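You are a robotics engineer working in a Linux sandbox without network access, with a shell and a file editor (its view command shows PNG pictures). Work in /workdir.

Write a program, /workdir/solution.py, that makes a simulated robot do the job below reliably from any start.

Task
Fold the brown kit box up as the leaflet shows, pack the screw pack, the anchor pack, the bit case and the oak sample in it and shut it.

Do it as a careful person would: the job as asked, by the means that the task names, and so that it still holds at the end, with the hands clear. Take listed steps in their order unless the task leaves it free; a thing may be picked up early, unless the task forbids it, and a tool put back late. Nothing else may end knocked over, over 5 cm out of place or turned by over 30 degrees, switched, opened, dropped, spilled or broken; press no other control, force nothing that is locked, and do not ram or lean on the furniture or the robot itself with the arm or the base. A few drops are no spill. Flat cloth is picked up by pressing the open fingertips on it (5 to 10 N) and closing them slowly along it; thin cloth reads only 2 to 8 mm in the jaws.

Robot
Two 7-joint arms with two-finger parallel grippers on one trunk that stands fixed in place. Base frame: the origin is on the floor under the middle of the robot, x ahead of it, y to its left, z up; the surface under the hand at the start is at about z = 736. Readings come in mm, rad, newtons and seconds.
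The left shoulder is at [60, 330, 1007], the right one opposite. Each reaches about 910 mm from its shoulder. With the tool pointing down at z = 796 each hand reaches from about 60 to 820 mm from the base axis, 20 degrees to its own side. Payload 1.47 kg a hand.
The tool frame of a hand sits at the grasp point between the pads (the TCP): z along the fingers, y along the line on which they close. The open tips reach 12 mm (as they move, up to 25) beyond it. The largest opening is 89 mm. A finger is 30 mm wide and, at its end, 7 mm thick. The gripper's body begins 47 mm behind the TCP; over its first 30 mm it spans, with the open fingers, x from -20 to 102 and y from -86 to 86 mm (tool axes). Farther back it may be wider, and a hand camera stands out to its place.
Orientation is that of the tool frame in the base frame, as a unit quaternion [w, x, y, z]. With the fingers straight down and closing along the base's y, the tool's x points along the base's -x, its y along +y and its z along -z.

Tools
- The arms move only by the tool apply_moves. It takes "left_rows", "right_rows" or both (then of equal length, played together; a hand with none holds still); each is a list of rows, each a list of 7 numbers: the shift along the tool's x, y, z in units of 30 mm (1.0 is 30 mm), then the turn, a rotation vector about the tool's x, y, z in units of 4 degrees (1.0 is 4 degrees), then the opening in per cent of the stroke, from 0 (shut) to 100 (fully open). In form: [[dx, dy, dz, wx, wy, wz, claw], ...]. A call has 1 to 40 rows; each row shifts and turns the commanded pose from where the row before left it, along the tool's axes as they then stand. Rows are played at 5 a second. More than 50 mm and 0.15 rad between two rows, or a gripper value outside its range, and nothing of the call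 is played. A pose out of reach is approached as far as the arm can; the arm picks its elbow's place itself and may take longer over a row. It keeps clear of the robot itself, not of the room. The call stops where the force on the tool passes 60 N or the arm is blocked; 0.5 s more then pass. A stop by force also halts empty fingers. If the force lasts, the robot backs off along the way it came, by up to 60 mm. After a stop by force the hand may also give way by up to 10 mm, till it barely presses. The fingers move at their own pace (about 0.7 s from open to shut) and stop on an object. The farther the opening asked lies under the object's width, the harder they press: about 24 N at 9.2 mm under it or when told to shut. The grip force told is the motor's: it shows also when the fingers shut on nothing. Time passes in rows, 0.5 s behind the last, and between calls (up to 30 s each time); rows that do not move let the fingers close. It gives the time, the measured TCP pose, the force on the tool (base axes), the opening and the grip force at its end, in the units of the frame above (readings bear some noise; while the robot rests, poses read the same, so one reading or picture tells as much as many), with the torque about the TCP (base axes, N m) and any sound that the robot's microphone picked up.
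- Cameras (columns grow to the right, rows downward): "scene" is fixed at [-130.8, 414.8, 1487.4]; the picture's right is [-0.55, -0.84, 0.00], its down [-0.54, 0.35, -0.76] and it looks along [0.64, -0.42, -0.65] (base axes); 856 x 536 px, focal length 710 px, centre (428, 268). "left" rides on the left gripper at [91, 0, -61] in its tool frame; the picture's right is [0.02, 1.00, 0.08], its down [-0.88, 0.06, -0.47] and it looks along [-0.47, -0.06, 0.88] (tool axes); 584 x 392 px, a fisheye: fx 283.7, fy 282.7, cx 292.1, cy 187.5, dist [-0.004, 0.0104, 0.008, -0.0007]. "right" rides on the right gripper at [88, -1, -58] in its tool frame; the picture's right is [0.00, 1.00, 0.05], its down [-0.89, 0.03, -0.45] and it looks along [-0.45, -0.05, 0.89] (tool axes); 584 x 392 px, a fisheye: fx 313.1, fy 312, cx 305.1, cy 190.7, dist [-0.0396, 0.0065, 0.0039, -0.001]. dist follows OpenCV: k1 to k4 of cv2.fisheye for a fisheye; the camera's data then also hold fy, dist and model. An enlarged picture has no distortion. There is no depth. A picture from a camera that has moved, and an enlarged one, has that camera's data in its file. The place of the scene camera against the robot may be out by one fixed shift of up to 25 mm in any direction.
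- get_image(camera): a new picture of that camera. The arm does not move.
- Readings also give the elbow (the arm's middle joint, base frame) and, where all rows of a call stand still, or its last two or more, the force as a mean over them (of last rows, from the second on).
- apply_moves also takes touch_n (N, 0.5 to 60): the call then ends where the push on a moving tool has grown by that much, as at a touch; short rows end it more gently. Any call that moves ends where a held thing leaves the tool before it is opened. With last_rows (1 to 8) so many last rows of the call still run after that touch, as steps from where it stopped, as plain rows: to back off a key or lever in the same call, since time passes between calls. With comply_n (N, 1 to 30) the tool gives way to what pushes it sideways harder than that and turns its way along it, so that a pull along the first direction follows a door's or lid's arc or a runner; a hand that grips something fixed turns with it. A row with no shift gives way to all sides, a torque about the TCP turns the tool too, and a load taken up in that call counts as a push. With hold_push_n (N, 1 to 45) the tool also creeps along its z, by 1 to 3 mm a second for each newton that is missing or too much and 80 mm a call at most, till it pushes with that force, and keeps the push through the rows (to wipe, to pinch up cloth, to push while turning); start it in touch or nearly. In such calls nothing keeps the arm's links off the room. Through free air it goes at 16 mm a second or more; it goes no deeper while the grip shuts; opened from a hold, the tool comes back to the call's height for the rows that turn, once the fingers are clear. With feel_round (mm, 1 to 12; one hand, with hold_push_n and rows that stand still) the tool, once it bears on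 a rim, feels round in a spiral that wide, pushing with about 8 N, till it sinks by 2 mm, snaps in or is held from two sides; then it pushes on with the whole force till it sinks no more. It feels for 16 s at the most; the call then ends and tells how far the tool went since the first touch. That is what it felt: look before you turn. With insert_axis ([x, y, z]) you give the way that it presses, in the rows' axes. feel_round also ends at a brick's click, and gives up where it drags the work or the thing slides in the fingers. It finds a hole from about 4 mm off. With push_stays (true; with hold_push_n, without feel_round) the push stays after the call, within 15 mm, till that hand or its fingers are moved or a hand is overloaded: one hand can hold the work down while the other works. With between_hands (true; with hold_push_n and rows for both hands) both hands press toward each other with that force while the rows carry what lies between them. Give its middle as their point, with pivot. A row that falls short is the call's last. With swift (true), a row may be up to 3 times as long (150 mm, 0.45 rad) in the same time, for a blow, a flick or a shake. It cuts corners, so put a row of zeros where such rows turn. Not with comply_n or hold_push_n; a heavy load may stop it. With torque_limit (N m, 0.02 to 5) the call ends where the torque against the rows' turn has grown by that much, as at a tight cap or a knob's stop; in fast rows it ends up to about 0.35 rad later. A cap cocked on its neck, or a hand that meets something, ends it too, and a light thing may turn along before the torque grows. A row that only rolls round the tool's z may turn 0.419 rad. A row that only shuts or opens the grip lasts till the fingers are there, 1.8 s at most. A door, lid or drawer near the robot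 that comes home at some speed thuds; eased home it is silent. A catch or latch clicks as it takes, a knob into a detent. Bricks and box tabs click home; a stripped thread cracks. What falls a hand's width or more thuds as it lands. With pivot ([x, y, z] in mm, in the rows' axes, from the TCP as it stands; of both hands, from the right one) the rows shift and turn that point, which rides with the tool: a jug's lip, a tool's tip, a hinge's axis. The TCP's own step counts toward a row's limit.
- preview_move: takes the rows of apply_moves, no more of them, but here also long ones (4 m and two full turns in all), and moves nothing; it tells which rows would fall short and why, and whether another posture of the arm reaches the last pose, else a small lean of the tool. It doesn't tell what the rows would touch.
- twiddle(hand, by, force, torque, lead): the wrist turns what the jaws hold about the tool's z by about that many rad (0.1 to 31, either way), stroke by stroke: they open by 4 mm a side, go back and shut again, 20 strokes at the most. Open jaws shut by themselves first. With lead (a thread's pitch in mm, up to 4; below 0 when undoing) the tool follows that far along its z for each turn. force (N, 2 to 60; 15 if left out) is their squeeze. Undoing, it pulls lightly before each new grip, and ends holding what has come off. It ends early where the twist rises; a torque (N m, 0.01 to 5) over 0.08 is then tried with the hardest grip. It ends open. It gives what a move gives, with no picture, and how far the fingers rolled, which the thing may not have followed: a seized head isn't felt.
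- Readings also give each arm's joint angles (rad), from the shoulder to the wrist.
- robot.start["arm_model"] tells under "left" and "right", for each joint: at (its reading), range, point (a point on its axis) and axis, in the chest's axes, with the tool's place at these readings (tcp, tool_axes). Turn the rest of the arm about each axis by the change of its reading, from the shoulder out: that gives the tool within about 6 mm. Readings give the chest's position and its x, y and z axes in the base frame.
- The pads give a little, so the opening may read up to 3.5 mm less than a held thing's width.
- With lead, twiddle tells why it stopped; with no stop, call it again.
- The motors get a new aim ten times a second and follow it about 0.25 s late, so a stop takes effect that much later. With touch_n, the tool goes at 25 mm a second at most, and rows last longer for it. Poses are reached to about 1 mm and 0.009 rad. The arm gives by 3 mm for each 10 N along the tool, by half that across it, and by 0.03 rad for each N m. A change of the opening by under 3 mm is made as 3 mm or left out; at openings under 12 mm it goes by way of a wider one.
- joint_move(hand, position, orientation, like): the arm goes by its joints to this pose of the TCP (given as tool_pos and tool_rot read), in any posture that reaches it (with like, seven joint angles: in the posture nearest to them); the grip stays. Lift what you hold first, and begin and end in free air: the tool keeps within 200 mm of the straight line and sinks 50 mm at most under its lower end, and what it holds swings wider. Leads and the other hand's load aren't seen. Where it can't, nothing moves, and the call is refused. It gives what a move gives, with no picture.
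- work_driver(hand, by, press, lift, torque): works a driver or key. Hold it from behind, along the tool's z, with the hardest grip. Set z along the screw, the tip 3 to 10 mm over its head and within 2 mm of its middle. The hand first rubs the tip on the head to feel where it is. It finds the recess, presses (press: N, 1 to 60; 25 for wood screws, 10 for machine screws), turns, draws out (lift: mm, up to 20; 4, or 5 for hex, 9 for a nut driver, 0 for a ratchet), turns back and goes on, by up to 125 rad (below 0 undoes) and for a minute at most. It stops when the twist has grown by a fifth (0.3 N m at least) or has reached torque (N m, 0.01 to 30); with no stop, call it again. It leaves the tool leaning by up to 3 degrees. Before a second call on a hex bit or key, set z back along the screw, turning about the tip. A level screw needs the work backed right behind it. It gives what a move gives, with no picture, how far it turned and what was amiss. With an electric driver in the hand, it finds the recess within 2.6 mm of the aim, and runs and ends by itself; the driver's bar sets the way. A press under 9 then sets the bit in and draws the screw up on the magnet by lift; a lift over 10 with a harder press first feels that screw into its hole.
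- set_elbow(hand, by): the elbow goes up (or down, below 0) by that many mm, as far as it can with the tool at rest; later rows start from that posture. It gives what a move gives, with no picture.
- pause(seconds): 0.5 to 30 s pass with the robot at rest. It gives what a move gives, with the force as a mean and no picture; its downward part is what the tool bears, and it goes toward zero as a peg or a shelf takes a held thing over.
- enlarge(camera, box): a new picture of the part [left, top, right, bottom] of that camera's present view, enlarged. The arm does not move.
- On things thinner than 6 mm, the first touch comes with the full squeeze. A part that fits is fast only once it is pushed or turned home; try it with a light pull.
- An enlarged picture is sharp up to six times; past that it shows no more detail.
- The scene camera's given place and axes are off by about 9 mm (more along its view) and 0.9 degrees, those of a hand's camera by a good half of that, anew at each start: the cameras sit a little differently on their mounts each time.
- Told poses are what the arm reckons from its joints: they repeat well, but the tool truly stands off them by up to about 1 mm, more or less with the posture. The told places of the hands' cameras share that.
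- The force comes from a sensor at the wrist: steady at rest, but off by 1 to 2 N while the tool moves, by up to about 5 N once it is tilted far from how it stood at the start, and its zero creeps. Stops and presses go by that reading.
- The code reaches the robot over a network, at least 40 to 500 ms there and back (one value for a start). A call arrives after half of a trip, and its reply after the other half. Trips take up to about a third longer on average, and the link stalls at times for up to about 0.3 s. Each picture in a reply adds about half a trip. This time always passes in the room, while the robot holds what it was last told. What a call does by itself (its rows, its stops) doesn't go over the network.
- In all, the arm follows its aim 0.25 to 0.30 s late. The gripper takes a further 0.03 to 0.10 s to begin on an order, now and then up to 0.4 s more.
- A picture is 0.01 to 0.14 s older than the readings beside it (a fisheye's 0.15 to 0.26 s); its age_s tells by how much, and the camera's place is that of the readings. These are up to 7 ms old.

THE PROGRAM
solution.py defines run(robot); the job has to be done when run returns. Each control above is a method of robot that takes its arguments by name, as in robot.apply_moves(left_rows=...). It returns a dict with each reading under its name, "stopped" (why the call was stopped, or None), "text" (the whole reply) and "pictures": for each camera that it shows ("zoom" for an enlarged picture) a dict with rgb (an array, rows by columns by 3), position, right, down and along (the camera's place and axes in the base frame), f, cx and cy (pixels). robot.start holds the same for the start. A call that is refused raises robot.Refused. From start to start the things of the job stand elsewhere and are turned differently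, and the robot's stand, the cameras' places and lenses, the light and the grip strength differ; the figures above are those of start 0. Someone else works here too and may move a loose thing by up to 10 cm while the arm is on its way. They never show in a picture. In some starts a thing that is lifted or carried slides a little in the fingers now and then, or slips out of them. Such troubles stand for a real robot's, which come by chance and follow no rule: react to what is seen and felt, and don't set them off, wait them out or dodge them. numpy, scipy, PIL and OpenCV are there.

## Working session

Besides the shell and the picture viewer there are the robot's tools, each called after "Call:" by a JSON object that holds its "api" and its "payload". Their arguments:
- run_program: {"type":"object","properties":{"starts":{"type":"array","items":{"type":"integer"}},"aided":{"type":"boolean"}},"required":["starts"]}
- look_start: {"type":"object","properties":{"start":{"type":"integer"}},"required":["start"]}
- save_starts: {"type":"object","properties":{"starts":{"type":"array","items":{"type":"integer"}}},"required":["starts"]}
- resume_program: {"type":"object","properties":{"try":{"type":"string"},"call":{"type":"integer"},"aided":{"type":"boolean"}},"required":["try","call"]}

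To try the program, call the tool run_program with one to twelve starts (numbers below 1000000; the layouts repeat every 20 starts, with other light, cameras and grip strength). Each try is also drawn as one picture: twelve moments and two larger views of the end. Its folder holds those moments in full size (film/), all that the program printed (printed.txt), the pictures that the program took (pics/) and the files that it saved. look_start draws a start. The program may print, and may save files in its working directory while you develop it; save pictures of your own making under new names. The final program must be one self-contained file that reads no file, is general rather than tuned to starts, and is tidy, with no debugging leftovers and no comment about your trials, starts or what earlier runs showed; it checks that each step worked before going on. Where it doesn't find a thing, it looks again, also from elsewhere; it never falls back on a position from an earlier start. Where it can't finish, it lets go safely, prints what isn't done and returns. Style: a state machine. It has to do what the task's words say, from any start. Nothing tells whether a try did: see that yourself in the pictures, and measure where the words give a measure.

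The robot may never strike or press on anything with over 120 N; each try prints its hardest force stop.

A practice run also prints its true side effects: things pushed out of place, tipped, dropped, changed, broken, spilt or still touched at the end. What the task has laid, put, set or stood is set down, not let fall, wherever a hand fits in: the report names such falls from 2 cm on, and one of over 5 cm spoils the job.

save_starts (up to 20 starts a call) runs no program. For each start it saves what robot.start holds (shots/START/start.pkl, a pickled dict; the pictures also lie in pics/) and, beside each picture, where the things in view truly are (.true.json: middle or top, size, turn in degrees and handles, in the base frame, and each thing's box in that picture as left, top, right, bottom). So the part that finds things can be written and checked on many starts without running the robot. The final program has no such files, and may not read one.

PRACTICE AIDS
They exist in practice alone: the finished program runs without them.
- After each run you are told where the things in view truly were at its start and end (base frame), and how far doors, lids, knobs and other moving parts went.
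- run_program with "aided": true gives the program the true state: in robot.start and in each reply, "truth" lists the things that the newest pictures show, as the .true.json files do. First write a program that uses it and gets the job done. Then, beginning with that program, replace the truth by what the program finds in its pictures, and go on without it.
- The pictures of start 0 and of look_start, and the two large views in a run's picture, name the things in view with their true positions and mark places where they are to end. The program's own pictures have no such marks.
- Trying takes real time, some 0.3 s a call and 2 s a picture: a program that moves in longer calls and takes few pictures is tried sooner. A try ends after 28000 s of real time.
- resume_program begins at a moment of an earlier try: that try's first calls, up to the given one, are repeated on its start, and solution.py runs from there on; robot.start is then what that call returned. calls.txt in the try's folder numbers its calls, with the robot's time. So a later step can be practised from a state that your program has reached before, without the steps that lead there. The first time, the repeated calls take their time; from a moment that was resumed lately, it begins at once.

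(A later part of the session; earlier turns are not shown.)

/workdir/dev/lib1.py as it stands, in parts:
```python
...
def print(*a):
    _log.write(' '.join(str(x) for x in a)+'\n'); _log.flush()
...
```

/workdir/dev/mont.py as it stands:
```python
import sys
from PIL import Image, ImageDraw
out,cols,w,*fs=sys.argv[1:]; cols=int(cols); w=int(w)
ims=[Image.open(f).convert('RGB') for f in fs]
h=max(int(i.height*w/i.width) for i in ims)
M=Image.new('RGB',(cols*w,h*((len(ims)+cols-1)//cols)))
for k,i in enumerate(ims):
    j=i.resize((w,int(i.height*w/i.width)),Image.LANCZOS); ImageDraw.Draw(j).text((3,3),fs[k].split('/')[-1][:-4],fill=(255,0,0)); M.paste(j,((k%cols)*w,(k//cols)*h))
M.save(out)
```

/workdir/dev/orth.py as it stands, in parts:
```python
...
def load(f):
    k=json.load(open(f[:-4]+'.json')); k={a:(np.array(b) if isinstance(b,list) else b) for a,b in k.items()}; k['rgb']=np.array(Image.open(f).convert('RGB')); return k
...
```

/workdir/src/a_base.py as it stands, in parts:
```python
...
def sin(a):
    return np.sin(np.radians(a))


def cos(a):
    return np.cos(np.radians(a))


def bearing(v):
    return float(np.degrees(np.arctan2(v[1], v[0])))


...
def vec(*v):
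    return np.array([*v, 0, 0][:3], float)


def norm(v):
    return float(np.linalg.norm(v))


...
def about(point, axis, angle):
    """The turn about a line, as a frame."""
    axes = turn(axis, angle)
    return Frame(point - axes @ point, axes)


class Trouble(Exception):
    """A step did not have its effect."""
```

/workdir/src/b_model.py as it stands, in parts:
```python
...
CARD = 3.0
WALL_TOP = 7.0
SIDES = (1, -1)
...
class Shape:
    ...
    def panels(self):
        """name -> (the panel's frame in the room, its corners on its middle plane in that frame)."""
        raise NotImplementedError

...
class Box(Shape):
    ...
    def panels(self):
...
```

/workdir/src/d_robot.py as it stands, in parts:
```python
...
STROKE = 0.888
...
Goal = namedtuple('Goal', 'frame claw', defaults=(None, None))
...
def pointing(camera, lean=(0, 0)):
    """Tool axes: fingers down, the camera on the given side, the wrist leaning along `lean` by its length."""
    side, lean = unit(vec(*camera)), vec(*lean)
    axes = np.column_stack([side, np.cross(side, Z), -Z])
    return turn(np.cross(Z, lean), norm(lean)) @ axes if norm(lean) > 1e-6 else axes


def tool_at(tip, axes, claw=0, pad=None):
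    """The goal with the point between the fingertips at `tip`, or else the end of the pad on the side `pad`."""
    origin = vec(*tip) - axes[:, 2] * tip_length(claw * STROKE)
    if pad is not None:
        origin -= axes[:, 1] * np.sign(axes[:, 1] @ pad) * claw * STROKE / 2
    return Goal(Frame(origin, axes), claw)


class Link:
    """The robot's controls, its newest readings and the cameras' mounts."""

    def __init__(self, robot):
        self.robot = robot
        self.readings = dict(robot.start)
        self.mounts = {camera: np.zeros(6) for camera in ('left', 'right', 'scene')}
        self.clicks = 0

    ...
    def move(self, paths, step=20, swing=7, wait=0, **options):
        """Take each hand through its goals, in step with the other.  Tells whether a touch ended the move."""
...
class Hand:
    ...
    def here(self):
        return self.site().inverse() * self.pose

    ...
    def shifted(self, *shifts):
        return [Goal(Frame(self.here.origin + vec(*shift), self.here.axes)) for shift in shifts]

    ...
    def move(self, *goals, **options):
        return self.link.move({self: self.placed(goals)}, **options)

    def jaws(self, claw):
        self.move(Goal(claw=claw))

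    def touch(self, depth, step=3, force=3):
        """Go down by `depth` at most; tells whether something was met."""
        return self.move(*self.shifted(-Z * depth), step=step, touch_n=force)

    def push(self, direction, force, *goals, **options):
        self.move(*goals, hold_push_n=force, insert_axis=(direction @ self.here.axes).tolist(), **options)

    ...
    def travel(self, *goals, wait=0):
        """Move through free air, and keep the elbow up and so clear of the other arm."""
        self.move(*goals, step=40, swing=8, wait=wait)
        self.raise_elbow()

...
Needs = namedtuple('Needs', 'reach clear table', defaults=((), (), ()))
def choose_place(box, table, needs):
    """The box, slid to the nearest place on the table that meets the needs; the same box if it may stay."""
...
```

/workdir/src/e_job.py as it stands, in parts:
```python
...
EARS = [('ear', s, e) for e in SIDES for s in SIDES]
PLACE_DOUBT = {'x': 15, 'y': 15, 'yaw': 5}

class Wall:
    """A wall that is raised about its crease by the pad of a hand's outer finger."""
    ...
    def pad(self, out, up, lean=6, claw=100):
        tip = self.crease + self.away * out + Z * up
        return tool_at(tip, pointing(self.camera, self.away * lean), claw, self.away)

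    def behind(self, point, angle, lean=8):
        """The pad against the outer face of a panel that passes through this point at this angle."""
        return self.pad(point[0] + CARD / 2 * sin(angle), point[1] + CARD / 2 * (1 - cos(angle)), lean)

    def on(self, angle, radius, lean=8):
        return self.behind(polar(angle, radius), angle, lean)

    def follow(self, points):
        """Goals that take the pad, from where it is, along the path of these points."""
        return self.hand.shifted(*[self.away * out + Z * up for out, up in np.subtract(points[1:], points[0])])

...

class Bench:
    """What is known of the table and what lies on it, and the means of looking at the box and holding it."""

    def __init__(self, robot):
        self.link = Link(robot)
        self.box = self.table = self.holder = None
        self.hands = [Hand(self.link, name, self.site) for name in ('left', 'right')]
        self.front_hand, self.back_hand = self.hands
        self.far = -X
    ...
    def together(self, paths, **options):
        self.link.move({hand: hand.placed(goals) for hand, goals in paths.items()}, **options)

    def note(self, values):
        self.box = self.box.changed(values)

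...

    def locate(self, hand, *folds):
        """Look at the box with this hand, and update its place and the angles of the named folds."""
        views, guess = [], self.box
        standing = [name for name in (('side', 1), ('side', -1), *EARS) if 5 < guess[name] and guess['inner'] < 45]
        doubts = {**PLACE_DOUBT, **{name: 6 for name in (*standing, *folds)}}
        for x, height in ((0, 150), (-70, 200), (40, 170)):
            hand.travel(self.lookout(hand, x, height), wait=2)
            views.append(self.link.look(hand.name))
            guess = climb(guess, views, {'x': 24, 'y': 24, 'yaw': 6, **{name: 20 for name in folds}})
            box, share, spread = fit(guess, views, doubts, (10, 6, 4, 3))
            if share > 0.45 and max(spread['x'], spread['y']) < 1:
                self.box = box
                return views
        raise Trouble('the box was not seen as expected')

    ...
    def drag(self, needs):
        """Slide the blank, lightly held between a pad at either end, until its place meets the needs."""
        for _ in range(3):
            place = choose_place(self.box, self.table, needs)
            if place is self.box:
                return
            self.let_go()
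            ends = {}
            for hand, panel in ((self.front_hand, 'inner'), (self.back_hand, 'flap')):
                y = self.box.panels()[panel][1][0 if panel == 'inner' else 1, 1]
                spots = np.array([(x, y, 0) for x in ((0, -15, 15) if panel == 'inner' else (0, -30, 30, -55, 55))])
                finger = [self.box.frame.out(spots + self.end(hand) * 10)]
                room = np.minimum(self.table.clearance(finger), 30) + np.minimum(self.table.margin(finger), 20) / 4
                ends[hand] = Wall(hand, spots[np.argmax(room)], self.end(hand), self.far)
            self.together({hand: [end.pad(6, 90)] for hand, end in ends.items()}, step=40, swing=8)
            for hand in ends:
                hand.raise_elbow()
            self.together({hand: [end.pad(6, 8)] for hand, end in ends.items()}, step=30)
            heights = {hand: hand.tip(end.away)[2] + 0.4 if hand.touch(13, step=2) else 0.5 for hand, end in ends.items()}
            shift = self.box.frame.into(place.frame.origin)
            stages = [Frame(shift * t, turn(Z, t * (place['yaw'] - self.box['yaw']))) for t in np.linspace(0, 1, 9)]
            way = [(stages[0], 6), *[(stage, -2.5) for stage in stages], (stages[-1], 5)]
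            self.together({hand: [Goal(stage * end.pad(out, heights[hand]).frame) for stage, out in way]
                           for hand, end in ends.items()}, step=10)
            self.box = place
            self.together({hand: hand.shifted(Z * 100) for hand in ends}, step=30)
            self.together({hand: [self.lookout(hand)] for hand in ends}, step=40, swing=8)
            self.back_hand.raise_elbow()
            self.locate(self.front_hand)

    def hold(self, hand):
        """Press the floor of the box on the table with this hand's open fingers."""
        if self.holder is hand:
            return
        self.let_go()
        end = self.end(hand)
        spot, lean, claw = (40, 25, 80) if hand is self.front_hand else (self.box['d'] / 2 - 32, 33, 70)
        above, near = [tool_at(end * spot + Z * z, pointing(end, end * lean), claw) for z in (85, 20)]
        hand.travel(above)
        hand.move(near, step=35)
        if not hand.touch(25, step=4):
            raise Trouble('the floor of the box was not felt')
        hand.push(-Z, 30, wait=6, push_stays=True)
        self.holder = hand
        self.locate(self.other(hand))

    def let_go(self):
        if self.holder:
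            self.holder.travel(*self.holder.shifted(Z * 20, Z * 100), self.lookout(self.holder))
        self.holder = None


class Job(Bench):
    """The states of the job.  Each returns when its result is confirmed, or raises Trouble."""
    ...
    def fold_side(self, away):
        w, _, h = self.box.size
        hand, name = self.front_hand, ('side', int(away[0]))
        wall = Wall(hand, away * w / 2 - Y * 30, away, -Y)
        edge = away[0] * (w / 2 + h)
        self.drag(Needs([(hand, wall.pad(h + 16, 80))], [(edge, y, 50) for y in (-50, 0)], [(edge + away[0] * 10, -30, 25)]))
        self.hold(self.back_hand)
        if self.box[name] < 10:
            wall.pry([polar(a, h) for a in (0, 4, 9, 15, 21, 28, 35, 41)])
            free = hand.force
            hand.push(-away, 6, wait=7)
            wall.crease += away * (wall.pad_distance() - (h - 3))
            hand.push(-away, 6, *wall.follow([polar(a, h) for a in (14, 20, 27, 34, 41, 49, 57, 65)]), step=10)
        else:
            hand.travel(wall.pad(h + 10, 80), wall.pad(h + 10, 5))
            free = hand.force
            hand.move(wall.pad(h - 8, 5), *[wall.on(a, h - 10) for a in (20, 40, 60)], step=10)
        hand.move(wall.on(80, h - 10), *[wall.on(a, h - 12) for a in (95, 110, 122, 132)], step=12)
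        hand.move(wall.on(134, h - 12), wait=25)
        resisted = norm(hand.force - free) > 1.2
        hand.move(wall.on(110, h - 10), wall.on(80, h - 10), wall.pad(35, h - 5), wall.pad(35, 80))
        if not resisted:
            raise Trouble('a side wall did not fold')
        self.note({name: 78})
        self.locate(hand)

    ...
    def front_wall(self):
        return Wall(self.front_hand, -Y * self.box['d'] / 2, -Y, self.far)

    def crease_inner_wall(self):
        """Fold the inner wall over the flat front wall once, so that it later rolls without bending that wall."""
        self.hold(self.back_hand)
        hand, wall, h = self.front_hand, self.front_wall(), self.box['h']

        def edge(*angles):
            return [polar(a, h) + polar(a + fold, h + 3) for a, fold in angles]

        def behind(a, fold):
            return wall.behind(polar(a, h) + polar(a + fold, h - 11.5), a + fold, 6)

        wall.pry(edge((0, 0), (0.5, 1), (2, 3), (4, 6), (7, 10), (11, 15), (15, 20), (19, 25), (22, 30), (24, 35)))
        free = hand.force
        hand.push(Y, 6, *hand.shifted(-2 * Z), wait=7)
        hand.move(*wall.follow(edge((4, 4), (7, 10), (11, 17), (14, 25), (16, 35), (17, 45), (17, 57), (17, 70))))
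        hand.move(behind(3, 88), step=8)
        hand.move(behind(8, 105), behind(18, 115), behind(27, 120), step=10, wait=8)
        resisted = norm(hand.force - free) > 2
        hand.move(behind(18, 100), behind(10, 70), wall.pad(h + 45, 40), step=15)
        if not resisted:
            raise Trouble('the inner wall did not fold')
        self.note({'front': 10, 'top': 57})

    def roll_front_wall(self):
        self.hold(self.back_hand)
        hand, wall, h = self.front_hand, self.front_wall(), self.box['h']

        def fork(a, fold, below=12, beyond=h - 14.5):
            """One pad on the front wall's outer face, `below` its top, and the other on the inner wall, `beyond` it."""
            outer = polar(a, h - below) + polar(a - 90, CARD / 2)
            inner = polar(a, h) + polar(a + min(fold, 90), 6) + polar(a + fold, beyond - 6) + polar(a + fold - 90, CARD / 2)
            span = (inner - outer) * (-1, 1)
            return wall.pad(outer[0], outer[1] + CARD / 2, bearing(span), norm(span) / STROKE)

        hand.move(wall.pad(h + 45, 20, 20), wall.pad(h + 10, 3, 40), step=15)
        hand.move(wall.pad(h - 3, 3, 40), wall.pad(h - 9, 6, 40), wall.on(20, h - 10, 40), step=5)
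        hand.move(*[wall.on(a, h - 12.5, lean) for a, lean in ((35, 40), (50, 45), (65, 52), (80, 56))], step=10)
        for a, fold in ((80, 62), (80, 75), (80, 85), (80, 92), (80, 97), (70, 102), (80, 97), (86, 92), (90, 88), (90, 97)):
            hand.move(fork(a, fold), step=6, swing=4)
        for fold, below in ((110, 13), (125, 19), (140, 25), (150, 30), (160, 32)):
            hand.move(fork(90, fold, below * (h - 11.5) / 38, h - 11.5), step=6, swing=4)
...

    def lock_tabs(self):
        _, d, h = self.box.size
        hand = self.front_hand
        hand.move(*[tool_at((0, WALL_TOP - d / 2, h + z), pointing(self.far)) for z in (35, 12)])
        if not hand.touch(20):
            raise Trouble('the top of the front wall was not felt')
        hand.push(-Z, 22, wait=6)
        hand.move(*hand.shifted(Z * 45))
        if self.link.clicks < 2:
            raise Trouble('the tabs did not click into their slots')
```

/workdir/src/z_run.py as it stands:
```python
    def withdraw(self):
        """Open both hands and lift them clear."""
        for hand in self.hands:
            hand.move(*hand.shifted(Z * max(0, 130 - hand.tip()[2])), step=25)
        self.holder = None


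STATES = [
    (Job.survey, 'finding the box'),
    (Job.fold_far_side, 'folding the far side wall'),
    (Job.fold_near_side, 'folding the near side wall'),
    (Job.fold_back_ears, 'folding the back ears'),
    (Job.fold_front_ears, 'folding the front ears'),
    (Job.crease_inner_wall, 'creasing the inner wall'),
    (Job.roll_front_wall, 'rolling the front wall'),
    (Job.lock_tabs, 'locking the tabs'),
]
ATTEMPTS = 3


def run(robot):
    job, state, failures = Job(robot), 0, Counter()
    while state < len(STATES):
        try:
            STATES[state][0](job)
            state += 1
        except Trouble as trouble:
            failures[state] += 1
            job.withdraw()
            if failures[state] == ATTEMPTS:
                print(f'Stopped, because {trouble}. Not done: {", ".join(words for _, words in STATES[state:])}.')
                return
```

```bash
cd /workdir && sed -n '1,/== fold_back_ears/p' runs/046_start100/log.txt | cut -c1-170 | grep -v "elbow\|get_image" | head -100
```

```text
== survey call 0 t 0 
1 jump:5 joint_move 
2 jump:5 joint_move 
3 look_with_both:4 F [450.2 280.2 1010.1] f[0 0 0] w0 el247 B [449.8 -180.6 1009.8] f[0 0 0] w0 
7 look_with_both:4 F [509.3 269.2 961. ] f[-1 0 1] w0 B [509.9 -169.6 960.2] f[0 0 0] w0 
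 fit share 0.62 sp 0.84 at [477.8 31.6 140.6] z=734 w=211 d=157 h=54
10 look_with_both:4 F [439.8 135.7 863.1] f[0 0 0] w0 B [440.6 -165. 863.7] f[0 0 0] w0 
 fit share 0.61 sp 0.27 at [477.4 31.6 140.6] z=736 w=212 d=158 h=54
13 survey:19 F [0.2 -40. 13.4] f[0 0 0] w0 el-49 E[1 0 0]0 
14 survey:20 F [0.4 -40.6 3.1] f[0 0 0] w0 el-50 E[1 0 0]0 
15 survey:23 F [-0.2 -124.7 150.2] f[0 0 0] w0 E[1 0 0]0 
 fit share 0.61 sp 0.18 at [477.4 31.6 140.6] z=737 w=212 d=158 h=54
== fold_far_side call 15 t 29 E[1 0 -1]0 
16 drag:14 F [-0.2 -152.4 94.9] f[0 0 0] w89 el-70 B [-54.5 287.1 94.3] f[0 0 0] w89 E[1 0 -1]0 
18 drag:17 F [0.5 -151.2 13.1] f[0 0 0] w89 el-61 B [-55. 288.1 13.1] f[0 0 0] w89 E[1 0 -1]0 
19 drag:18 F [0.1 -151.7 5.4] f[0 0 0] w89 el-61 E[1 0 -1]0 
20 drag:18 B [-55.3 287.8 0.4] f[0 0 0] w89 E[1 0 -1]0 
21 drag:22 F [106.6 -127.1 4.7] f[1 1 2] w89 B [-196.6 192.9 5.2] f[0 0 0] w89 E[18 -8 0]35 
22 drag:25 F [0.1 -150.4 104.2] f[1 0 0] w89 B [-54.5 286.7 105.6] f[0 0 0] w89 E[-1 -2 0]-1 
23 drag:26 F [-0.8 -125.4 150.7] f[0 0 0] w0 B [-0.3 124.8 150.3] f[0 0 0] w0 E[-1 -2 0]-1 
24 locate:6 F [0.4 -125.4 149.6] f[0 0 0] w0 E[-1 -2 0]-1 
 fit share 0.60 sp 0.18 at [468.9 48.4 176.6] 
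26 hold:8 B [-0.4 46.4 86.2] f[0 0 0] w62 E[0 -1 0]-1 
27 hold:9 B [0.4 46.9 19.5] f[0 0 0] w62 E[0 -1 0]-1 
28 hold:10 B [0.3 47.3 11.2] f[0 0 1] w62 E[0 -1 -1]-1 
29 hold:12 B [-0.9 46.5 10.2] f[6 5 30] w68 E[0 -1 -1]-1 
30 locate:6 F [0.2 -124.7 150.4] f[1 0 0] w0 E[0 -1 -1]-1 
 fit share 0.51 sp 0.19 at [469.4 48.7 176.6] 
32 pry:3 F [-122.5 -28.9 84.3] f[0 0 0] w89 E[0 0 -1]0 
33 pry:4 F [-121.7 -30.6 12. ] f[0 0 0] w89 E[0 0 -1]0 
34 pry:7 F [-122.4 -30.4 4.5] f[0 0 1] w89 el-45 E[0 0 -1]0 
35 pry:9 F [-113.7 -32.2 6.8] f[-11 0 0] w89 el-46 ls=2 E[0 -1 -1]0 
36 pry:11 F [-98.1 -32.1 41.6] f[-6 -1 1] w89 ls=44 E[0 -1 -1]0 
37 pry:13 F [-117.1 -28.6 6.8] f[0 0 0] w89 ls=18 E[0 -1 -1]0 
38 fold_side:10 F [-108.9 -28.8 8.6] f[-5 0 0] w89 ls=22 E[0 -1 -1]0 
39 fold_side:12 F [-84.6 -29.6 41.4] f[-3 0 -3] w89 ls=64 E[0 -1 -1]0 
40 fold_side:17 F [-32.8 -28.7 41.7] f[-3 1 0] w89 ls=130 E[1 -2 -1]0 
41 fold_side:18 F [-30.1 -29. 39.8] f[-3 1 2] w89 ls=135 E[1 -2 -1]0 
42 fold_side:20 F [-93.1 -31.4 82.2] f[0 1 0] w89 ls=78 E[1 -2 -1]0 
43 locate:6 F [0.7 -125.6 149.7] f[0 0 0] w0 E[1 -2 -1]0 
 fit share 0.47 sp 0.32 at [469.6 49.9 177.2] s-=81
== fold_near_side call 44 t 89 E[1 -1 -1]-0 ls=78
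45 let_go:2 B [1.9 48.6 44. ] f[0 0 0] w62 E[1 -1 -1]-0 
46 let_go:2 B [0.2 125.8 150.2] f[0 0 0] w0 E[1 -1 -1]-0 
47 drag:14 F [-0.5 -152.2 94.2] f[0 0 0] w89 B [0.1 286.1 94.9] f[-1 0 1] w89 E[1 -1 -1]-0 
48 drag:17 F [-0.2 -152.3 13.3] f[0 1 0] w89 B [-0.2 288. 12.9] f[0 0 0] w89 E[1 -1 -1]-0 
49 drag:18 F [0. -152.4 4.7] f[0 1 0] w89 E[1 -1 -1]-0 
50 drag:18 B [-0.3 287.9 4.5] f[0 0 0] w89 E[1 -1 -1]-0 
51 drag:22 F [-36.6 -182.5 5.4] f[0 0 -1] w89 B [-13.2 253.8 6.3] f[-1 -1 2] w89 E[0 -1 -1]-0 
52 drag:25 F [0.6 -151.3 105.7] f[0 1 0] w89 B [0.1 286.2 106. ] f[0 0 0] w89 E[26 32 -1]3 
53 drag:26 F [-0.7 -125.8 150.2] f[0 0 -1] w0 B [0.3 125. 149.2] f[0 0 0] w0 E[26 32 -1]3 
54 locate:6 F [-0.5 -124.3 149.1] f[0 0 0] w0 E[26 32 -1]3 
 fit share 0.53 sp 0.36 at [470. 50.7 177.2] s-=81
56 drag:14 F [0.9 -152.9 94.4] f[0 0 0] w89 B [-0. 287. 93.9] f[0 0 0] w89 E[0 0 -1]-0 
57 drag:17 F [-0.4 -151.9 13.3] f[0 1 0] w89 B [-0.2 286.8 12.7] f[-1 0 0] w89 E[0 0 -1]-0 
58 drag:18 F [0. -151.9 5.4] f[1 1 0] w89 E[0 0 -1]-0 
59 drag:18 B [-0.1 287. 4.8] f[0 0 0] w89 E[0 0 -1]-0 
60 drag:22 F [-36.7 -182.5 5.7] f[0 0 0] w89 B [-12.7 254.1 5.1] f[0 0 0] w89 E[-17 -30 0]-1 
61 drag:25 F [0.7 -150.9 105.6] f[0 1 0] w89 B [0.2 286.7 105.6] f[0 0 0] w89 E[12 2 0]2 
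62 drag:26 F [-0.4 -125.1 149.6] f[0 1 -1] w0 B [-0.4 124.5 149.8] f[0 0 0] w0 E[12 2 0]2 
63 locate:6 F [-0.1 -124.7 150.7] f[0 1 0] w0 E[12 2 0]2 
 fit share 0.79 sp 0.19 at [489.2 79.5 175.8] s-=81
65 drag:14 F [-0.2 -152.4 94.6] f[0 1 0] w88 B [0.8 287.3 95.2] f[0 0 0] w89 E[1 0 0]0 
66 drag:17 F [0.9 -152.4 11.8] f[0 0 0] w88 B [-0.6 287.6 11.9] f[0 0 0] w89 E[1 0 0]0 
67 drag:18 F [0.5 -152.2 5.2] f[0 1 1] w88 E[1 0 0]0 
68 drag:18 B [-0.9 287.9 4.9] f[0 0 1] w89 E[1 0 0]0 
69 drag:22 F [-9.4 -152. 5.6] f[0 1 0] w88 B [-41. 283. 5.8] f[0 0 0] w89 E[-19 -1 -1]4 oak[-148 352 8]-25/0 
70 drag:25 F [-0.7 -151.8 105.5] f[0 0 0] w88 B [-0.4 285.9 105.3] f[0 0 0] w89 E[1 0 -1]0 
71 drag:26 F [-0.4 -125.3 150.6] f[0 0 0] w0 B [0.4 125.3 149.5] f[0 0 0] w0 E[1 0 -1]0 
72 locate:6 F [0.4 -125.2 149.7] f[0 0 -1] w0 E[1 0 -1]0 
 fit share 0.83 sp 0.17 at [509.3 79. 180. ] s-=81
74 hold:8 B [-0.7 46.2 86.3] f[0 0 0] w62 E[1 0 -1]-0 
75 hold:9 B [0.1 47.3 19.5] f[0 0 0] w62 E[1 0 -1]-0 
76 hold:10 B [0.2 47.8 11.5] f[0 0 1] w62 E[1 0 -1]-0 
77 hold:12 B [-1.4 47.1 10.2] f[8 6 30] w68 E[1 0 -1]-0 
78 locate:6 F [0.6 -125. 150.2] f[0 1 0] w0 E[0 0 -1]-0 
 fit share 0.71 sp 0.18 at [509.5 78.9 180. ] s-=81
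80 pry:3 F [121.8 -29.4 84.6] f[1 0 0] w89 E[0 -1 -1]-0 
81 pry:4 F [121.5 -30.7 12.2] f[0 0 0] w89 E[0 -1 -1]-0 
82 pry:7 F [122.8 -30.3 4.8] f[1 0 0] w89 E[0 -1 -1]-0 
83 pry:9 F [114.9 -30.2 3.7] f[11 -1 7] w89 E[0 -1 -1]-0 
84 pry:11 F [96.2 -30.2 39.4] f[1 0 0] w89 E[-2 -1 -1]-0 
85 pry:13 F [121.9 -30.1 8.2] f[0 0 0] w89 E[-2 -1 -1]-0 
86 pry:7 F [123.1 -30.8 5. ] f[0 1 0] w89 E[-2 -1 -1]-0 
87 pry:9 F [112.6 -29.8 4. ] f[12 0 7] w89 E[-3 -2 -1]-0 
88 pry:11 F [97.6 -30.9 38.8] f[9 -1 2] w89 rs=40 E[-4 -2 -1]-1 
89 pry:13 F [115. -29.8 9.2] f[0 0 0] w89 rs=16 E[-4 -2 -1]-1 
90 fold_side:10 F [107.9 -29.2 8.6] f[6 1 1] w89 E[-5 -2 -1]-1 
91 fold_side:12 F [85.7 -30. 43.7] f[3 0 -2] w89 rs=58 E[-5 -2 -1]-1 
92 fold_side:17 F [29.8 -29.2 41.9] f[3 1 1] w89 rs=129 E[-5 -2 -1]-1 
93 fold_side:18 F [28. -29.8 39.9] f[2 1 3] w89 rs=133 E[-5 -2 -1]-1 
94 fold_side:20 F [93.6 -29.6 83.7] f[0 0 0] w89 rs=77 E[-5 -2 -1]-0 
95 locate:6 F [-0.8 -126.7 148.7] f[1 0 -1] w0 E[-5 -2 -1]-0 
 fit share 0.71 sp 0.31 at [515. 80.8 179.7] s+=78 s-=80
== fold_back_ears call 96 t 187 E[1 0 -1]0 ls=78 rs=77
```

```bash
cd /workdir && cat dev/lib0.py | sed -n 15,73p; grep -n "sync\|def go\|def by" dev/lib1.py dev/lib2.py | cut -c1-220; cat runs/046_start100/calls.txt | sed -n '19,22p' | cut -c1-400
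```

```text
        s.cmd={h:s.pose(h) for h in ('left','right')}
        s.claw={h:min(100,max(0,s.r[h+'_gripper_width']/0.888)) for h in ('left','right')}
        for h in s.claw:
            if s.claw[h]<2: s.claw[h]=0
    def take(s,r):
        s.r.update({k:v for k,v in r.items()}); s.last=r
        for t in r.get('truth') or []: s.T[t['name'].replace('brown kit box','').strip() or 'box']=t
        return r
    def pose(s,h): return np.array(s.r[h+'_tool_pos'],float),qmat(s.r[h+'_tool_rot'])
    def force(s,h): return np.array(s.r[h+'_force'])
    def sync(s,h): s.cmd[h]=s.pose(h)
    def rows(s,h,way,step=20,turn=7):
        p,R=s.cmd[h]; c=s.claw[h]; out=[]
        for w in way:
            p1=np.asarray(w[0],float) if w[0] is not None else p; R1=w[1] if len(w)>1 and w[1] is not None else R; c1=w[2] if len(w)>2 and w[2] is not None else c
            st=w[3] if len(w)>3 else step
            rv=Rot.from_matrix(R.T@R1).as_rotvec()
            n=max(1,int(np.ceil(max(np.linalg.norm(p1-p)/st,np.degrees(np.linalg.norm(rv))/turn)-1e-6)))
            for i in range(n):
                Ri=R@Rot.from_rotvec(rv*i/n).as_matrix()
                out.append([*(Ri.T@(p1-p)/n/30),*(np.degrees(rv)/n/4),float(c+(c1-c)*(i+1)/n)])
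            p,R,c=p1,R1,c1
        return [[float(x) for x in r] for r in out],(p,R),c
    def go(s,h,*way,step=20,turn=7,**kw):
        rows,end,c=s.rows(h,way,step,turn); short=False
        for i in range(0,len(rows),40):
            r=s.take(s.robot.apply_moves(**{h+'_rows':rows[i:i+40]},**kw))
            rem=[l for l in r['text'].split('\n') if not l.startswith(('time_s','left_','right_','chest','left joints allow','right joints allow')) and 'as was asked' not in l]
            if rem: print('  REM',rem); short=True
            if r['stopped']: break
        s.claw[h]=c
        if r['stopped']:
            (print('  stopped',h,r['stopped']) if 'as was asked' not in r['stopped'] else None); s.sync(h)
        else:
            s.cmd[h]=end
            d=np.linalg.norm(end[0]-s.pose(h)[0])
            if 'hold_push_n' in kw: s.sync(h)
            elif d>2+0.7*np.linalg.norm(s.force(h)): print('  OFF',h,end[0]-s.pose(h)[0],s.r[h+'_joint angles']); s.sync(h)
        return r
    def jm(s,h,p,R,like=None):
        q=Rot.from_matrix(R).as_quat()
        kw={} if like is None else {'like':[float(x) for x in like]}
        r=s.take(s.robot.joint_move(hand=h,position=[float(x) for x in p],orientation=[float(q[3]),*map(float,q[:3])],**kw)); s.sync(h); return r
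    def pic(s,c='scene'): return s.take(s.robot.get_image(camera=c))
    def zoom(s,P,half=150,c='scene'):
        k=s.robot.start['pictures'].get('scene') if c=='scene' and 'scene' in s.robot.start.get('pictures',{}) else s.pic(c)['pictures'][c]
        if c=='scene': s.robot.start.setdefault('pictures',{})['scene']=k
        d=np.asarray(P)-k['position']; x,y,z=d@k['right'],d@k['down'],d@k['along']
        if 'dist' in k:
            r=np.hypot(x,y); th=np.arctan2(r,z); u,v=k['cx']+k['f']*th*x/r,k['cy']+k['f']*th*y/r
        else: u,v=k['cx']+k['f']*x/z,k['cy']+k['f']*y/z
        a=k['f']*half/np.linalg.norm(d); Hh,Ww=k['rgb'].shape[:2]
        return s.take(s.robot.enlarge(camera=c,box=[int(max(0,u-a*1.5)),int(max(0,v-a)),int(min(Ww,u+a*1.5)),int(min(Hh,v+a))]))
    def boxframe(s):
        b=s.T['box']; ax=[t for n,t in s.T.items() if n in('front wall','back wall')]
        R=rot(Z,b['yaw']); return np.array([*b['centre'][:2],b['foot_top_z'][0]]),R
    def ang(s,*names):
        now={t['name'].replace('brown kit box','').strip():t['now'] for t in s.last.get('truth') or [] if 'now' in t}
        return ' '.join(f"{''.join(w[0] for w in n.split()) if n!='lid' else n}={a:.0f}" for n,a in sorted(now.items()) if (n in names if names else abs(a)>0.5))
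dev/lib1.py:32:    if rem: print('  REM',rem); g.sync('left'); g.sync('right')
dev/lib2.py:5:    def go(s,h,*way,step=20,turn=7,**kw):
dev/lib2.py:6:        s.sync(h); rows,end,c=s.rows(h,way,step,turn)
dev/lib2.py:12:        s.claw[h]=c; s.sync(h)
dev/lib2.py:21:    def by(s,h,*ds):
19 38.5 s apply_moves
20 40.6 s apply_moves
21 47.6 s apply_moves
22 49.0 s apply_moves
```

```bash
cd /workdir && ls shots | tr '\n' ' '; ls shots/3 shots/3/pics; python3 dev/mont.py dev/v.png 2 700 shots/3/pics/*scene.png shots/4/pics/*scene.png shots/0/pics/*scene.png shots/6/pics/*scene.png; python3 - <<'E'
import json,glob
for s in range(20):
    T={}
    for f in glob.glob(f'shots/{s}/pics/*.true.json'):
        d=json.load(open(f)); d=d if isinstance(d,list) else d.get('things',d)
        for t in d: T[t['name']]=t
    if s==3: print([n for n in T if 'kit box' not in n]); print(T['screw pack']); print({k:v for k,v in T['brown kit box'].items()})
    print(s,' '.join(f"{n[:3]}({t['centre'][0]:.0f},{t['centre'][1]:.0f}){t['yaw']:.0f} {t['size'][0]:.0f}x{t['size'][1]:.0f}" for n,t in T.items() if n in('screw pack','anchor pack','bit case','oak sample')), [n for n in T if 'kit box' not in n and n not in ('screw pack','anchor pack','bit case','oak sample') and 'now' not in T[n]])
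E
```

```text
0 1 10 108 11 12 128 13 14 148 15 16 168 17 18 19 2 20 24 25 28 3 37 4 40 44 48 5 57 6 68 7 8 88 9 shots/3:
pics
start.pkl

shots/3/pics:
000_left.json
000_left.png
000_left.true.json
000_right.json
000_right.png
000_right.true.json
000_scene.json
000_scene.png
000_scene.true.json
0 scr(778,-273)60 76x49 anc(453,421)-161 71x47 bit(550,312)163 107x27 oak(588,-276)-9 70x44 []
1 scr(786,353)152 80x52 anc(709,-367)114 64x43 bit(467,385)109 114x28 oak(549,-371)-49 70x44 []
2 scr(618,-263)-82 81x52 anc(641,471)-150 63x42 bit(451,-201)8 107x27 oak(553,408)-153 70x44 []
['screw pack', 'anchor pack', 'bit case', 'oak sample']
{'name': 'screw pack', 'centre': [857.0, -294.0, 755.0], 'size': [82.0, 53.0, 17.0], 'yaw': 70.0, 'tilt': 0, 'foot_top_z': [746.0, 763.0], 'box': [9, 286, 47, 321]}
{'name': 'brown kit box', 'centre': [485.0, 91.0, 748.0], 'size': [208.0, 168.0, 3.0], 'yaw': -168.0, 'tilt': 0, 'foot_top_z': [746.0, 749.0], 'box': [50, 16, 241, 219]}
3 scr(857,-294)70 82x53 anc(483,365)-35 70x46 bit(580,-437)-143 116x29 oak(514,511)24 70x44 []
4 scr(603,-355)-3 77x50 anc(503,-345)78 69x46 bit(512,363)66 110x27 oak(887,219)4 70x44 []
5 scr(498,-368)-87 83x53 anc(392,409)-83 70x46 bit(636,-404)-64 107x27 oak(581,394)-132 70x44 []
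6 scr(453,-406)65 82x52 anc(479,351)-14 70x47 bit(378,-266)27 107x27 oak(591,391)-157 70x44 []
7 scr(368,461)68 82x53 anc(508,-349)48 68x45 bit(779,-264)-19 115x29 oak(351,278)75 70x44 []
8 scr(437,307)26 75x48 anc(544,-363)-73 62x41 bit(624,-342)81 112x28 oak(663,338)-96 70x44 []
9 scr(568,-360)-109 76x49 anc(488,306)123 68x45 bit(734,-392)-176 115x29 oak(679,296)-111 70x44 []
10 scr(511,-420)-160 72x46 anc(487,-346)99 63x42 bit(463,323)-118 106x26 oak(744,393)161 70x44 []
11 scr(346,-322)-138 81x52 anc(547,476)-121 63x42 bit(476,-296)-20 104x26 oak(426,338)-11 70x44 []
12 scr(438,-348)-27 76x49 anc(322,370)-51 66x44 bit(649,-270)107 120x30 oak(413,350)-86 70x44 []
13 scr(482,463)-119 75x48 anc(396,-290)-78 69x46 bit(557,-358)82 115x29 oak(589,476)94 70x44 []
14 scr(526,-232)-161 79x51 anc(606,598)33 61x41 bit(612,-270)109 106x26 oak(389,486)-158 70x44 []
15 scr(577,429)-114 75x48 anc(559,606)2 61x41 bit(357,-214)88 114x28 oak(529,-340)-179 70x44 []
16 scr(674,-204)66 76x48 anc(637,389)37 61x41 bit(465,-331)-6 117x29 oak(522,517)113 70x44 ['leaflet']
17 scr(633,-189)149 78x50 anc(365,520)-167 68x45 bit(411,-159)18 112x28 oak(646,513)-22 70x44 []
18 scr(611,435)98 76x49 anc(577,-334)127 70x46 bit(733,-324)10 105x26 oak(753,338)-70 70x44 []
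19 scr(589,433)-69 77x49 anc(465,-294)-85 64x42 bit(363,-195)153 121x30 oak(589,560)90 70x44 []
```

View /workdir/dev/v.png

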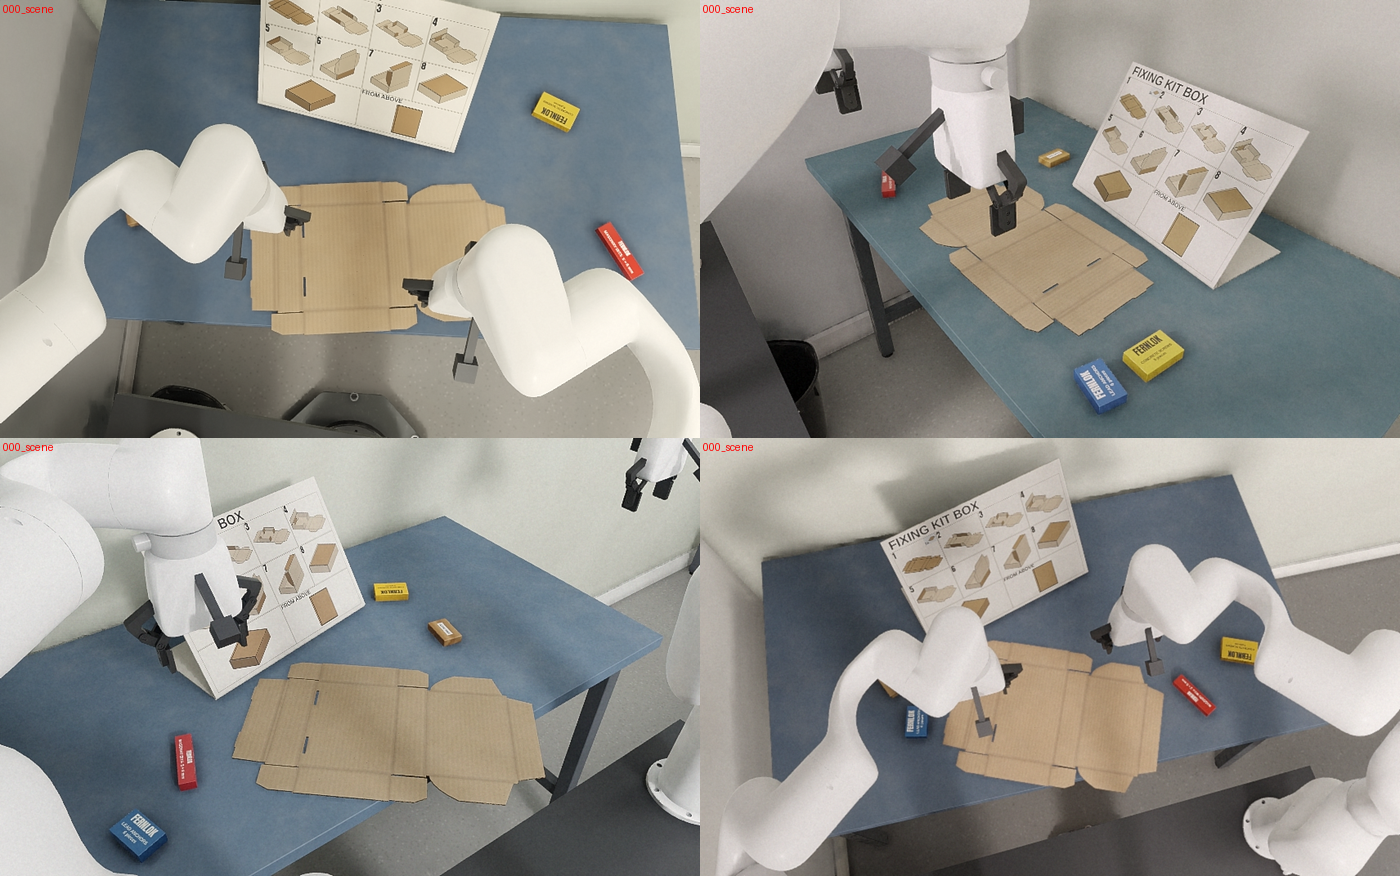

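```bash
cd /workdir
python3 - <<'E'
import re
p='src/e_job.py'; s=open(p).read()

s=s.replace('''    def behind(self, point, angle, lean=8):
        """The pad against the outer face of a panel that passes through this point at this angle."""
        return self.pad(point[0] + CARD / 2 * sin(angle), point[1] + CARD / 2 * (1 - cos(angle)), lean)

    def on(self, angle, radius, lean=8):
        return self.behind(polar(angle, radius), angle, lean)
''','''    def on(self, angle, radius, lean=8, claw=100):
        """The pad against the outer face of the wall when that stands at this angle."""
        out, up = polar(angle, radius) + polar(angle - 90, CARD / 2)
        return self.pad(out, up + CARD / 2, lean, claw)

    def pinch(self, folds, lengths, claw=0):
        """The fingers along both faces of the last of a chain of panels, which begins with the wall."""
        out, up = chain(folds, lengths)
        tip = self.crease + self.away * out + Z * (up + CARD / 2)
        return tool_at(tip, pointing(self.camera, self.away * (90 - sum(folds))), claw)

    def fork(self, radius, folds, lengths):
        """One pad on the outer face of the wall, and the other on that of the last of a chain of panels."""
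        outer = chain(folds[:1], [radius], CARD / 2)
        span = (chain(folds, lengths, CARD / 2) - outer) * (-1, 1)
        return self.pad(outer[0], outer[1] + CARD / 2, bearing(span), norm(span) / STROKE)
''')
a=s.index('    def follow(self, points):'); b=s.index('class Bench:')
s=s[:a]+'''    def arc(self, radius, *angles):
        """Goals that take the pad, from where it is, along an arc like this one."""
        steps = [polar(angle, radius) - polar(angles[0], radius) for angle in angles[1:]]
        return self.hand.shifted(*[self.away * out + Z * up for out, up in steps])

    def pad_distance(self):
        return (self.hand.tip(self.away) - self.crease) @ self.away

    def pry(self, length):
        """Push on the edge of the flat wall and lift it by friction, so that it springs back to just off the table."""
        hand = self.hand
        hand.travel(self.pad(length + 6, 80))
        hand.move(self.pad(length + 6, 7), step=35)
        for force in (12, 14, 16, 18):
            free = hand.force
            hand.touch(hand.tip(self.away)[2] + 5, step=2)
            inward = -6 * self.away - Z * (1 - (hand.force - free)[2] / 3)
            hand.push(-self.away, force, *hand.shifted(inward / 2, inward), wait=6)
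            edge = self.pad_distance()
            hand.move(*self.arc(length, 0, 4, 9, 15, 21, 28, 35, 41), wait=5)
            lifted = norm(hand.force - free) > 1.5
            hand.move(self.pad(edge + 16, length * sin(41)), self.pad(edge + 16, 8), self.pad(edge + 7, 4), step=25)
            if lifted:
                return
        raise Trouble('the edge of the card did not lift')

    def seize(self, length, radius):
        """With the pad under the edge of a flap of this length: lift the flap and grip it `radius` from the crease."""
        hand = self.hand
        hand.move(*[self.on(a, length - 18, lean) for a, lean in ((16, 40), (28, 48), (40, 50))], step=12)
        hand.move(self.on(40, length - 18, 50, 25), self.on(40, radius, 50, 25), self.pinch([40], [radius], 15), step=8)
        hand.jaws(0)
        if not hand.grips(CARD):
            raise Trouble('the card was not gripped')


def polar(angle, radius):
    return radius * np.array([cos(angle), sin(angle)])


def chain(folds, lengths, outside=0):
    """Where a chain of panels ends, as (out, up) from its first crease; or a point that far outside the end."""
    return sum(map(polar, np.cumsum(folds), lengths)) + polar(sum(folds) - 90, outside)


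'''+s[b:]
s=s.replace("hand.tip(end.away)[2] + 0.4 if hand.touch(13, step=2) else 0.5","hand.tip(end.away)[2] - 0.6 if hand.touch(13, step=2) else 0")
s=s.replace("(stage, -2.5)","(stage, -3.5)")
s=s.replace("hand.push(-Z, 30, wait=6, push_stays=True)","hand.push(-Z, 38, wait=7, push_stays=True)")
s=s.replace("wall.pry([polar(a, h) for a in (0, 4, 9, 15, 21, 28, 35, 41)])","wall.pry(h)")
s=s.replace("*wall.follow([polar(a, h) for a in (14, 20, 27, 34, 41, 49, 57, 65)])","*wall.arc(h, 14, 20, 27, 34, 41, 49, 57, 65)")
a=s.index('    def crease_inner_wall(self):'); b=s.index('    def lock_tabs(self):')
s=s[:a]+'''    def crease_inner_wall(self):
        """Fold the inner wall over the flat front wall once, so that it later rolls without bending that wall."""
        self.hold(self.back_hand)
        hand, wall, h = self.front_hand, self.front_wall(), self.box['h']
        length = 2 * h + 4
        wall.pry(length)
        hand.move(wall.pad(length + 6, 3, 25), wall.pad(length - 12, 3, 25), step=8)
        wall.seize(length, h + 18)
        folds = [(28, 14), (16, 30), (8, 48), (6, 65), (5, 82), (5, 100), (4, 112), (3, 120)]
        hand.move(*[wall.pinch(pair, (h, 18)) for pair in folds], step=8, wait=5)
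        gripped = hand.grips(CARD)
        hand.move(*[wall.pinch(pair, (h, 18)) for pair in ((8, 100), (12, 80), (15, 62))], step=8)
        hand.release()
        if not gripped:
            raise Trouble('the inner wall slipped from the fingers')
        self.note({'front': 12, 'top': 60})
        self.locate(hand, 'front', 'top')

    def roll_front_wall(self):
        self.hold(self.back_hand)
        hand, wall, h = self.front_hand, self.front_wall(), self.box['h']

        def fork(a, fold, below=12, beyond=h - 14.5):
            """One pad `below` the front wall's top and the other `beyond` it."""
            return wall.fork(h - below, (a, min(fold, 90), max(fold - 90, 0)), (h, 6, beyond - 6))

        hand.travel(wall.pad(h + 50, 90, 20))
        hand.move(wall.pad(h + 45, 20, 20), wall.pad(h + 10, 3, 35))
        hand.move(wall.pad(h - 3, 3, 40), wall.pad(h - 9, 6, 40), wall.on(20, h - 10, 40), step=5)
        hand.move(*[wall.on(a, h - 12.5, lean) for a, lean in ((35, 40), (50, 48), (65, 58), (80, 68))], step=10)
        hand.move(wall.on(80, h - 12, 68, 75), wall.on(80, h - 12, 68, 55), step=4)
        goals = [fork(a, fold) for a, fold in ((80, 68), (80, 78), (80, 86), (80, 92), (80, 97), (70, 102), (80, 97),
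                                               (86, 92), (90, 88), (90, 97))]
        goals += [fork(90, fold, below * (h - 11.5) / 38, h - 11.5)
                  for fold, below in ((110, 13), (125, 19), (140, 25), (150, 30), (160, 32))]
        goals += [wall.pad(CARD / 2 + sin(max(0, -lean)) * (h - 12), 14, lean, claw)
                  for lean, claw in ((-6, 32), (-14, 38), (-14, 33), (-10, 24), (-6, 18), (-2, 12), (1, 11))]
        for goal in goals:
            hand.move(goal, step=6, swing=4)
            if norm(hand.force) > 28:
                raise Trouble('the inner wall jammed')
        rolled = hand.width < 13
        hand.release()
        if not rolled:
            raise Trouble('the inner wall did not roll down')
        self.note({name: 90 for name in ('front', 'top', 'inner', *[n for s in SIDES for n in (('side', s), ('ear', s, -1))])})

'''+s[b:]
s=s.rstrip('\n')+'''

    def grip_front_wall(self):
        hand = self.front_hand
        if not hand.grips(WALL_TOP + CARD):
            above, near = [tool_at((0, (WALL_TOP - self.box['d']) / 2, z), pointing(self.far), 45) for z in (110, 14)]
            hand.travel(above)
            hand.move(near, Goal(claw=20), step=25)
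            hand.jaws(0)
        if not hand.grips(WALL_TOP + CARD):
            raise Trouble('the front wall was not gripped')

    def back_wall(self):
        return Wall(self.back_hand, Y * self.box['d'] / 2, Y, self.far)

    def raise_back_wall(self):
        """Tip the box so that a finger gets under the lid, and raise the back wall by the lid."""
        _, d, h = self.box.size
        front, hand, wall = self.front_hand, self.back_hand, self.back_wall()
        length = 2 * h + d - 19
        self.let_go()
        self.locate(front)
        self.grip_front_wall()
        upright = front.here
        hand.travel(wall.pad(length + 20, 130, 30), wall.pad(length + 20, 40, 40))
        front.move(Goal(about(-Y * (d + CARD) / 2, X, 13) * upright), swing=3)
        hand.move(wall.pad(length - 28, 40, 40))
        front.move(Goal(upright), swing=3)
        wall.seize(length, h + d - LID_GRIP)
        hand.move(*[wall.pinch((a, 7), (h, d - LID_GRIP)) for a in (45, 55, 65, 75, 85, 92)], wait=10)
        hand.move(*[wall.pinch((a, 10), (h, d - LID_GRIP)) for a in (80, 70, 58, 47)])
        if not hand.grips(CARD):
            raise Trouble('the lid slipped from the fingers')
        self.note({'back': 47, 'lid': 10})

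    def wing_path(self, s):
        """Goals that lead the shut fingers to a wing's edge, and goals that fold the wing flat and leave it."""
        w, d, h = self.box.size
        slope = self.box['back'] + self.box['lid']
        out, up = chain((self.box['back'], self.box['lid']), (h, (d + 21) / 2))
        crease, inward = vec(s * (w / 2 - 4.5), d / 2 + out, up + CARD / 2), vec(0, -sin(slope), cos(slope))

        def behind(angle, radius, lean_out, lean_own):
            along, normal = s * X * cos(angle) + inward * sin(angle), inward * cos(angle) - s * X * sin(angle)
            return against(crease, along, normal, pointing(-Y, (s * lean_out, -lean_own)), radius, max(h - 9, radius + 1))

        edge = crease + s * X * (h - 9) - 24 * inward - 8 * np.cross(inward, X)
        approach = [tool_at(tip, pointing(-Y, (s * 14, -22))) for tip in
                    ((s * (w / 2 + 55), 40, 125), edge + s * X * 20, edge + s * X * 8)]
        sweep = [behind(a, h - 20, *lean) for a, *lean in
                 ((80, 12, 22), (100, 6, 22), (120, 0, 24), (140, 0, 28), (158, 0, 30), (175, 0, 30))]
        leave = [*sweep[-2:1:-1], behind(90, h - 20, 0, 18), behind(70, h + 10, 0, 18),
                 tool_at((s * 120, 20, 135), pointing(-Y, -Y * 20))]
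        return approach, [(h - 9) * (s * X * (cos(a) - 1) + inward * sin(a)) for a in range(10, 61, 10)], sweep, leave

    def fold_wings(self):
        hand = self.front_hand
        self.grip_front_wall()
        self.grip_lid()
        far_wing = self.wing_path(self.far[0])
        place = choose_place(self.box, self.table, Needs([(hand, goal) for goal in far_wing[0][:2] + far_wing[2]],
                                                         [(self.far[0] * (self.box['w'] / 2 + 60), y, 20) for y in (40, 170)]))
        if place is not self.box:
            grips = {holder: [Goal(holder.here)] for holder in self.hands}
            self.box = place
            self.together(grips, step=15, swing=3)
        hand.release()
        hand.travel(tool_at((0, -40, 140), pointing(-Y)))
        for s in SIDES:
            if self.box['wing', s] < 75:
                approach, lift, sweep, leave = self.wing_path(s)
                hand.travel(*approach[:2])
                free = hand.force
                hand.push(-s * X, 4, approach[2], wait=7)
                hand.move(*hand.shifted(*lift))
                hand.move(*sweep[:3], step=12)
                hand.move(*sweep[3:], step=12, wait=8)
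                resisted = norm(hand.force - free) > 1.5
                hand.move(*leave)
                if not resisted:
                    raise Trouble('a wing of the lid did not fold')
                self.note({('wing', s): 92})

    def grip_lid(self):
        _, d, h = self.box.size
        hand, wall = self.back_hand, self.back_wall()
        if not hand.grips(CARD):
            folds = self.box['back'], self.box['lid']
            hand.travel(wall.pinch(folds, (h, d + 80), 100))
            hand.move(*[wall.pinch(folds, (h, d + by), claw) for by, claw in ((0, 100), (0, 20), (-LID_GRIP, 20))])
            hand.jaws(0)
            if not hand.grips(CARD):
                raise Trouble('the lid was not gripped')
            hand.move(wall.pinch((47, 10), (h, d - LID_GRIP)))
            self.note({'back': 47, 'lid': 10})

    def fold_flap(self):
        _, d, h = self.box.size
        hand, wall, lengths = self.back_hand, self.back_wall(), (h, d - 10, 6)
        self.grip_front_wall()
        self.grip_lid()
        hand.jaws(15)
        hand.move(wall.pinch((47, 10, 0), lengths, 15))
        hand.jaws(0)
        hand.move(*[wall.pinch(folds, lengths) for folds in ((44, 8, 25), (40, 7, 50), (36, 6, 70), (33, 5, 88))], step=8, wait=3)
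        gripped = hand.grips(CARD)
        hand.move(*[wall.pinch(folds, lengths) for folds in ((38, 7, 65), (42, 8, 42))], step=8)
        hand.release()
        self.front_hand.release()
        if not gripped:
            raise Trouble('the flap slipped from the fingers')
        self.note({'back': 41, 'lid': 8, 'flap': 43})
        self.park(hand)
        self.locate(self.front_hand, 'back', 'lid', 'flap', ('wing', 1), ('wing', -1))
'''
s=s.replace('''    def locate(self, hand, *folds):''','''    def park(self, hand):
        end = self.end(hand)
        hand.travel(tool_at(end * 260 + Z * 250, pointing(self.far + end)))

    def locate(self, hand, *folds):''')
s=s.replace("PLACE_DOUBT = {","LID_GRIP = 32\nPLACE_DOUBT = {")
open(p,'w').write(s)

p='src/d_robot.py'; s=open(p).read()
s=s.replace('''    def touch(self, depth,''','''    def grips(self, thickness):
        return self.claw == 0 and abs(self.width - thickness) < 0.5 * thickness

    def release(self):
        """Open the fingers a little and draw them back."""
        self.jaws(min(100, self.width / STROKE + 27))
        self.move(*self.shifted(-70 * self.here.axes[:, 2]), step=25)

    def touch(self, depth,''')
s=s.replace('''class Link:''','''SHUT_FINGERS = np.array([(x, y * (4.5 + 0.06 * z), -z) for x in (-15, 15) for y in SIDES for z in range(44)])


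def against(crease, along, normal, axes, radius, length):
    """The goal with the shut fingers against the back of a panel of this length, their tip `radius` from its crease."""
    a, b = (SHUT_FINGERS @ axes.T @ np.column_stack([along, normal])).T
    tips = SHUT_FINGERS[:, 2] == 0
    shift = radius - a[tips][np.argmax(b[tips])]
    return tool_at(crease + along * shift - normal * (b[a + shift < length].max() + CARD / 2), axes)


class Link:''')
open(p,'w').write(s)
p='src/z_run.py'; s=open(p).read()
s=s.replace('''    (Job.lock_tabs, 'locking the tabs'),
''','''    (Job.lock_tabs, 'locking the tabs'),
    (Job.raise_back_wall, 'raising the back wall'),
    (Job.fold_wings, "folding the lid's wings"),
    (Job.fold_flap, "folding the lid's flap"),
''')
open(p,'w').write(s)
E
dev/b from=046_start100:crease_inner_wall
```

```text
resume runs/046_start100 call 146
```

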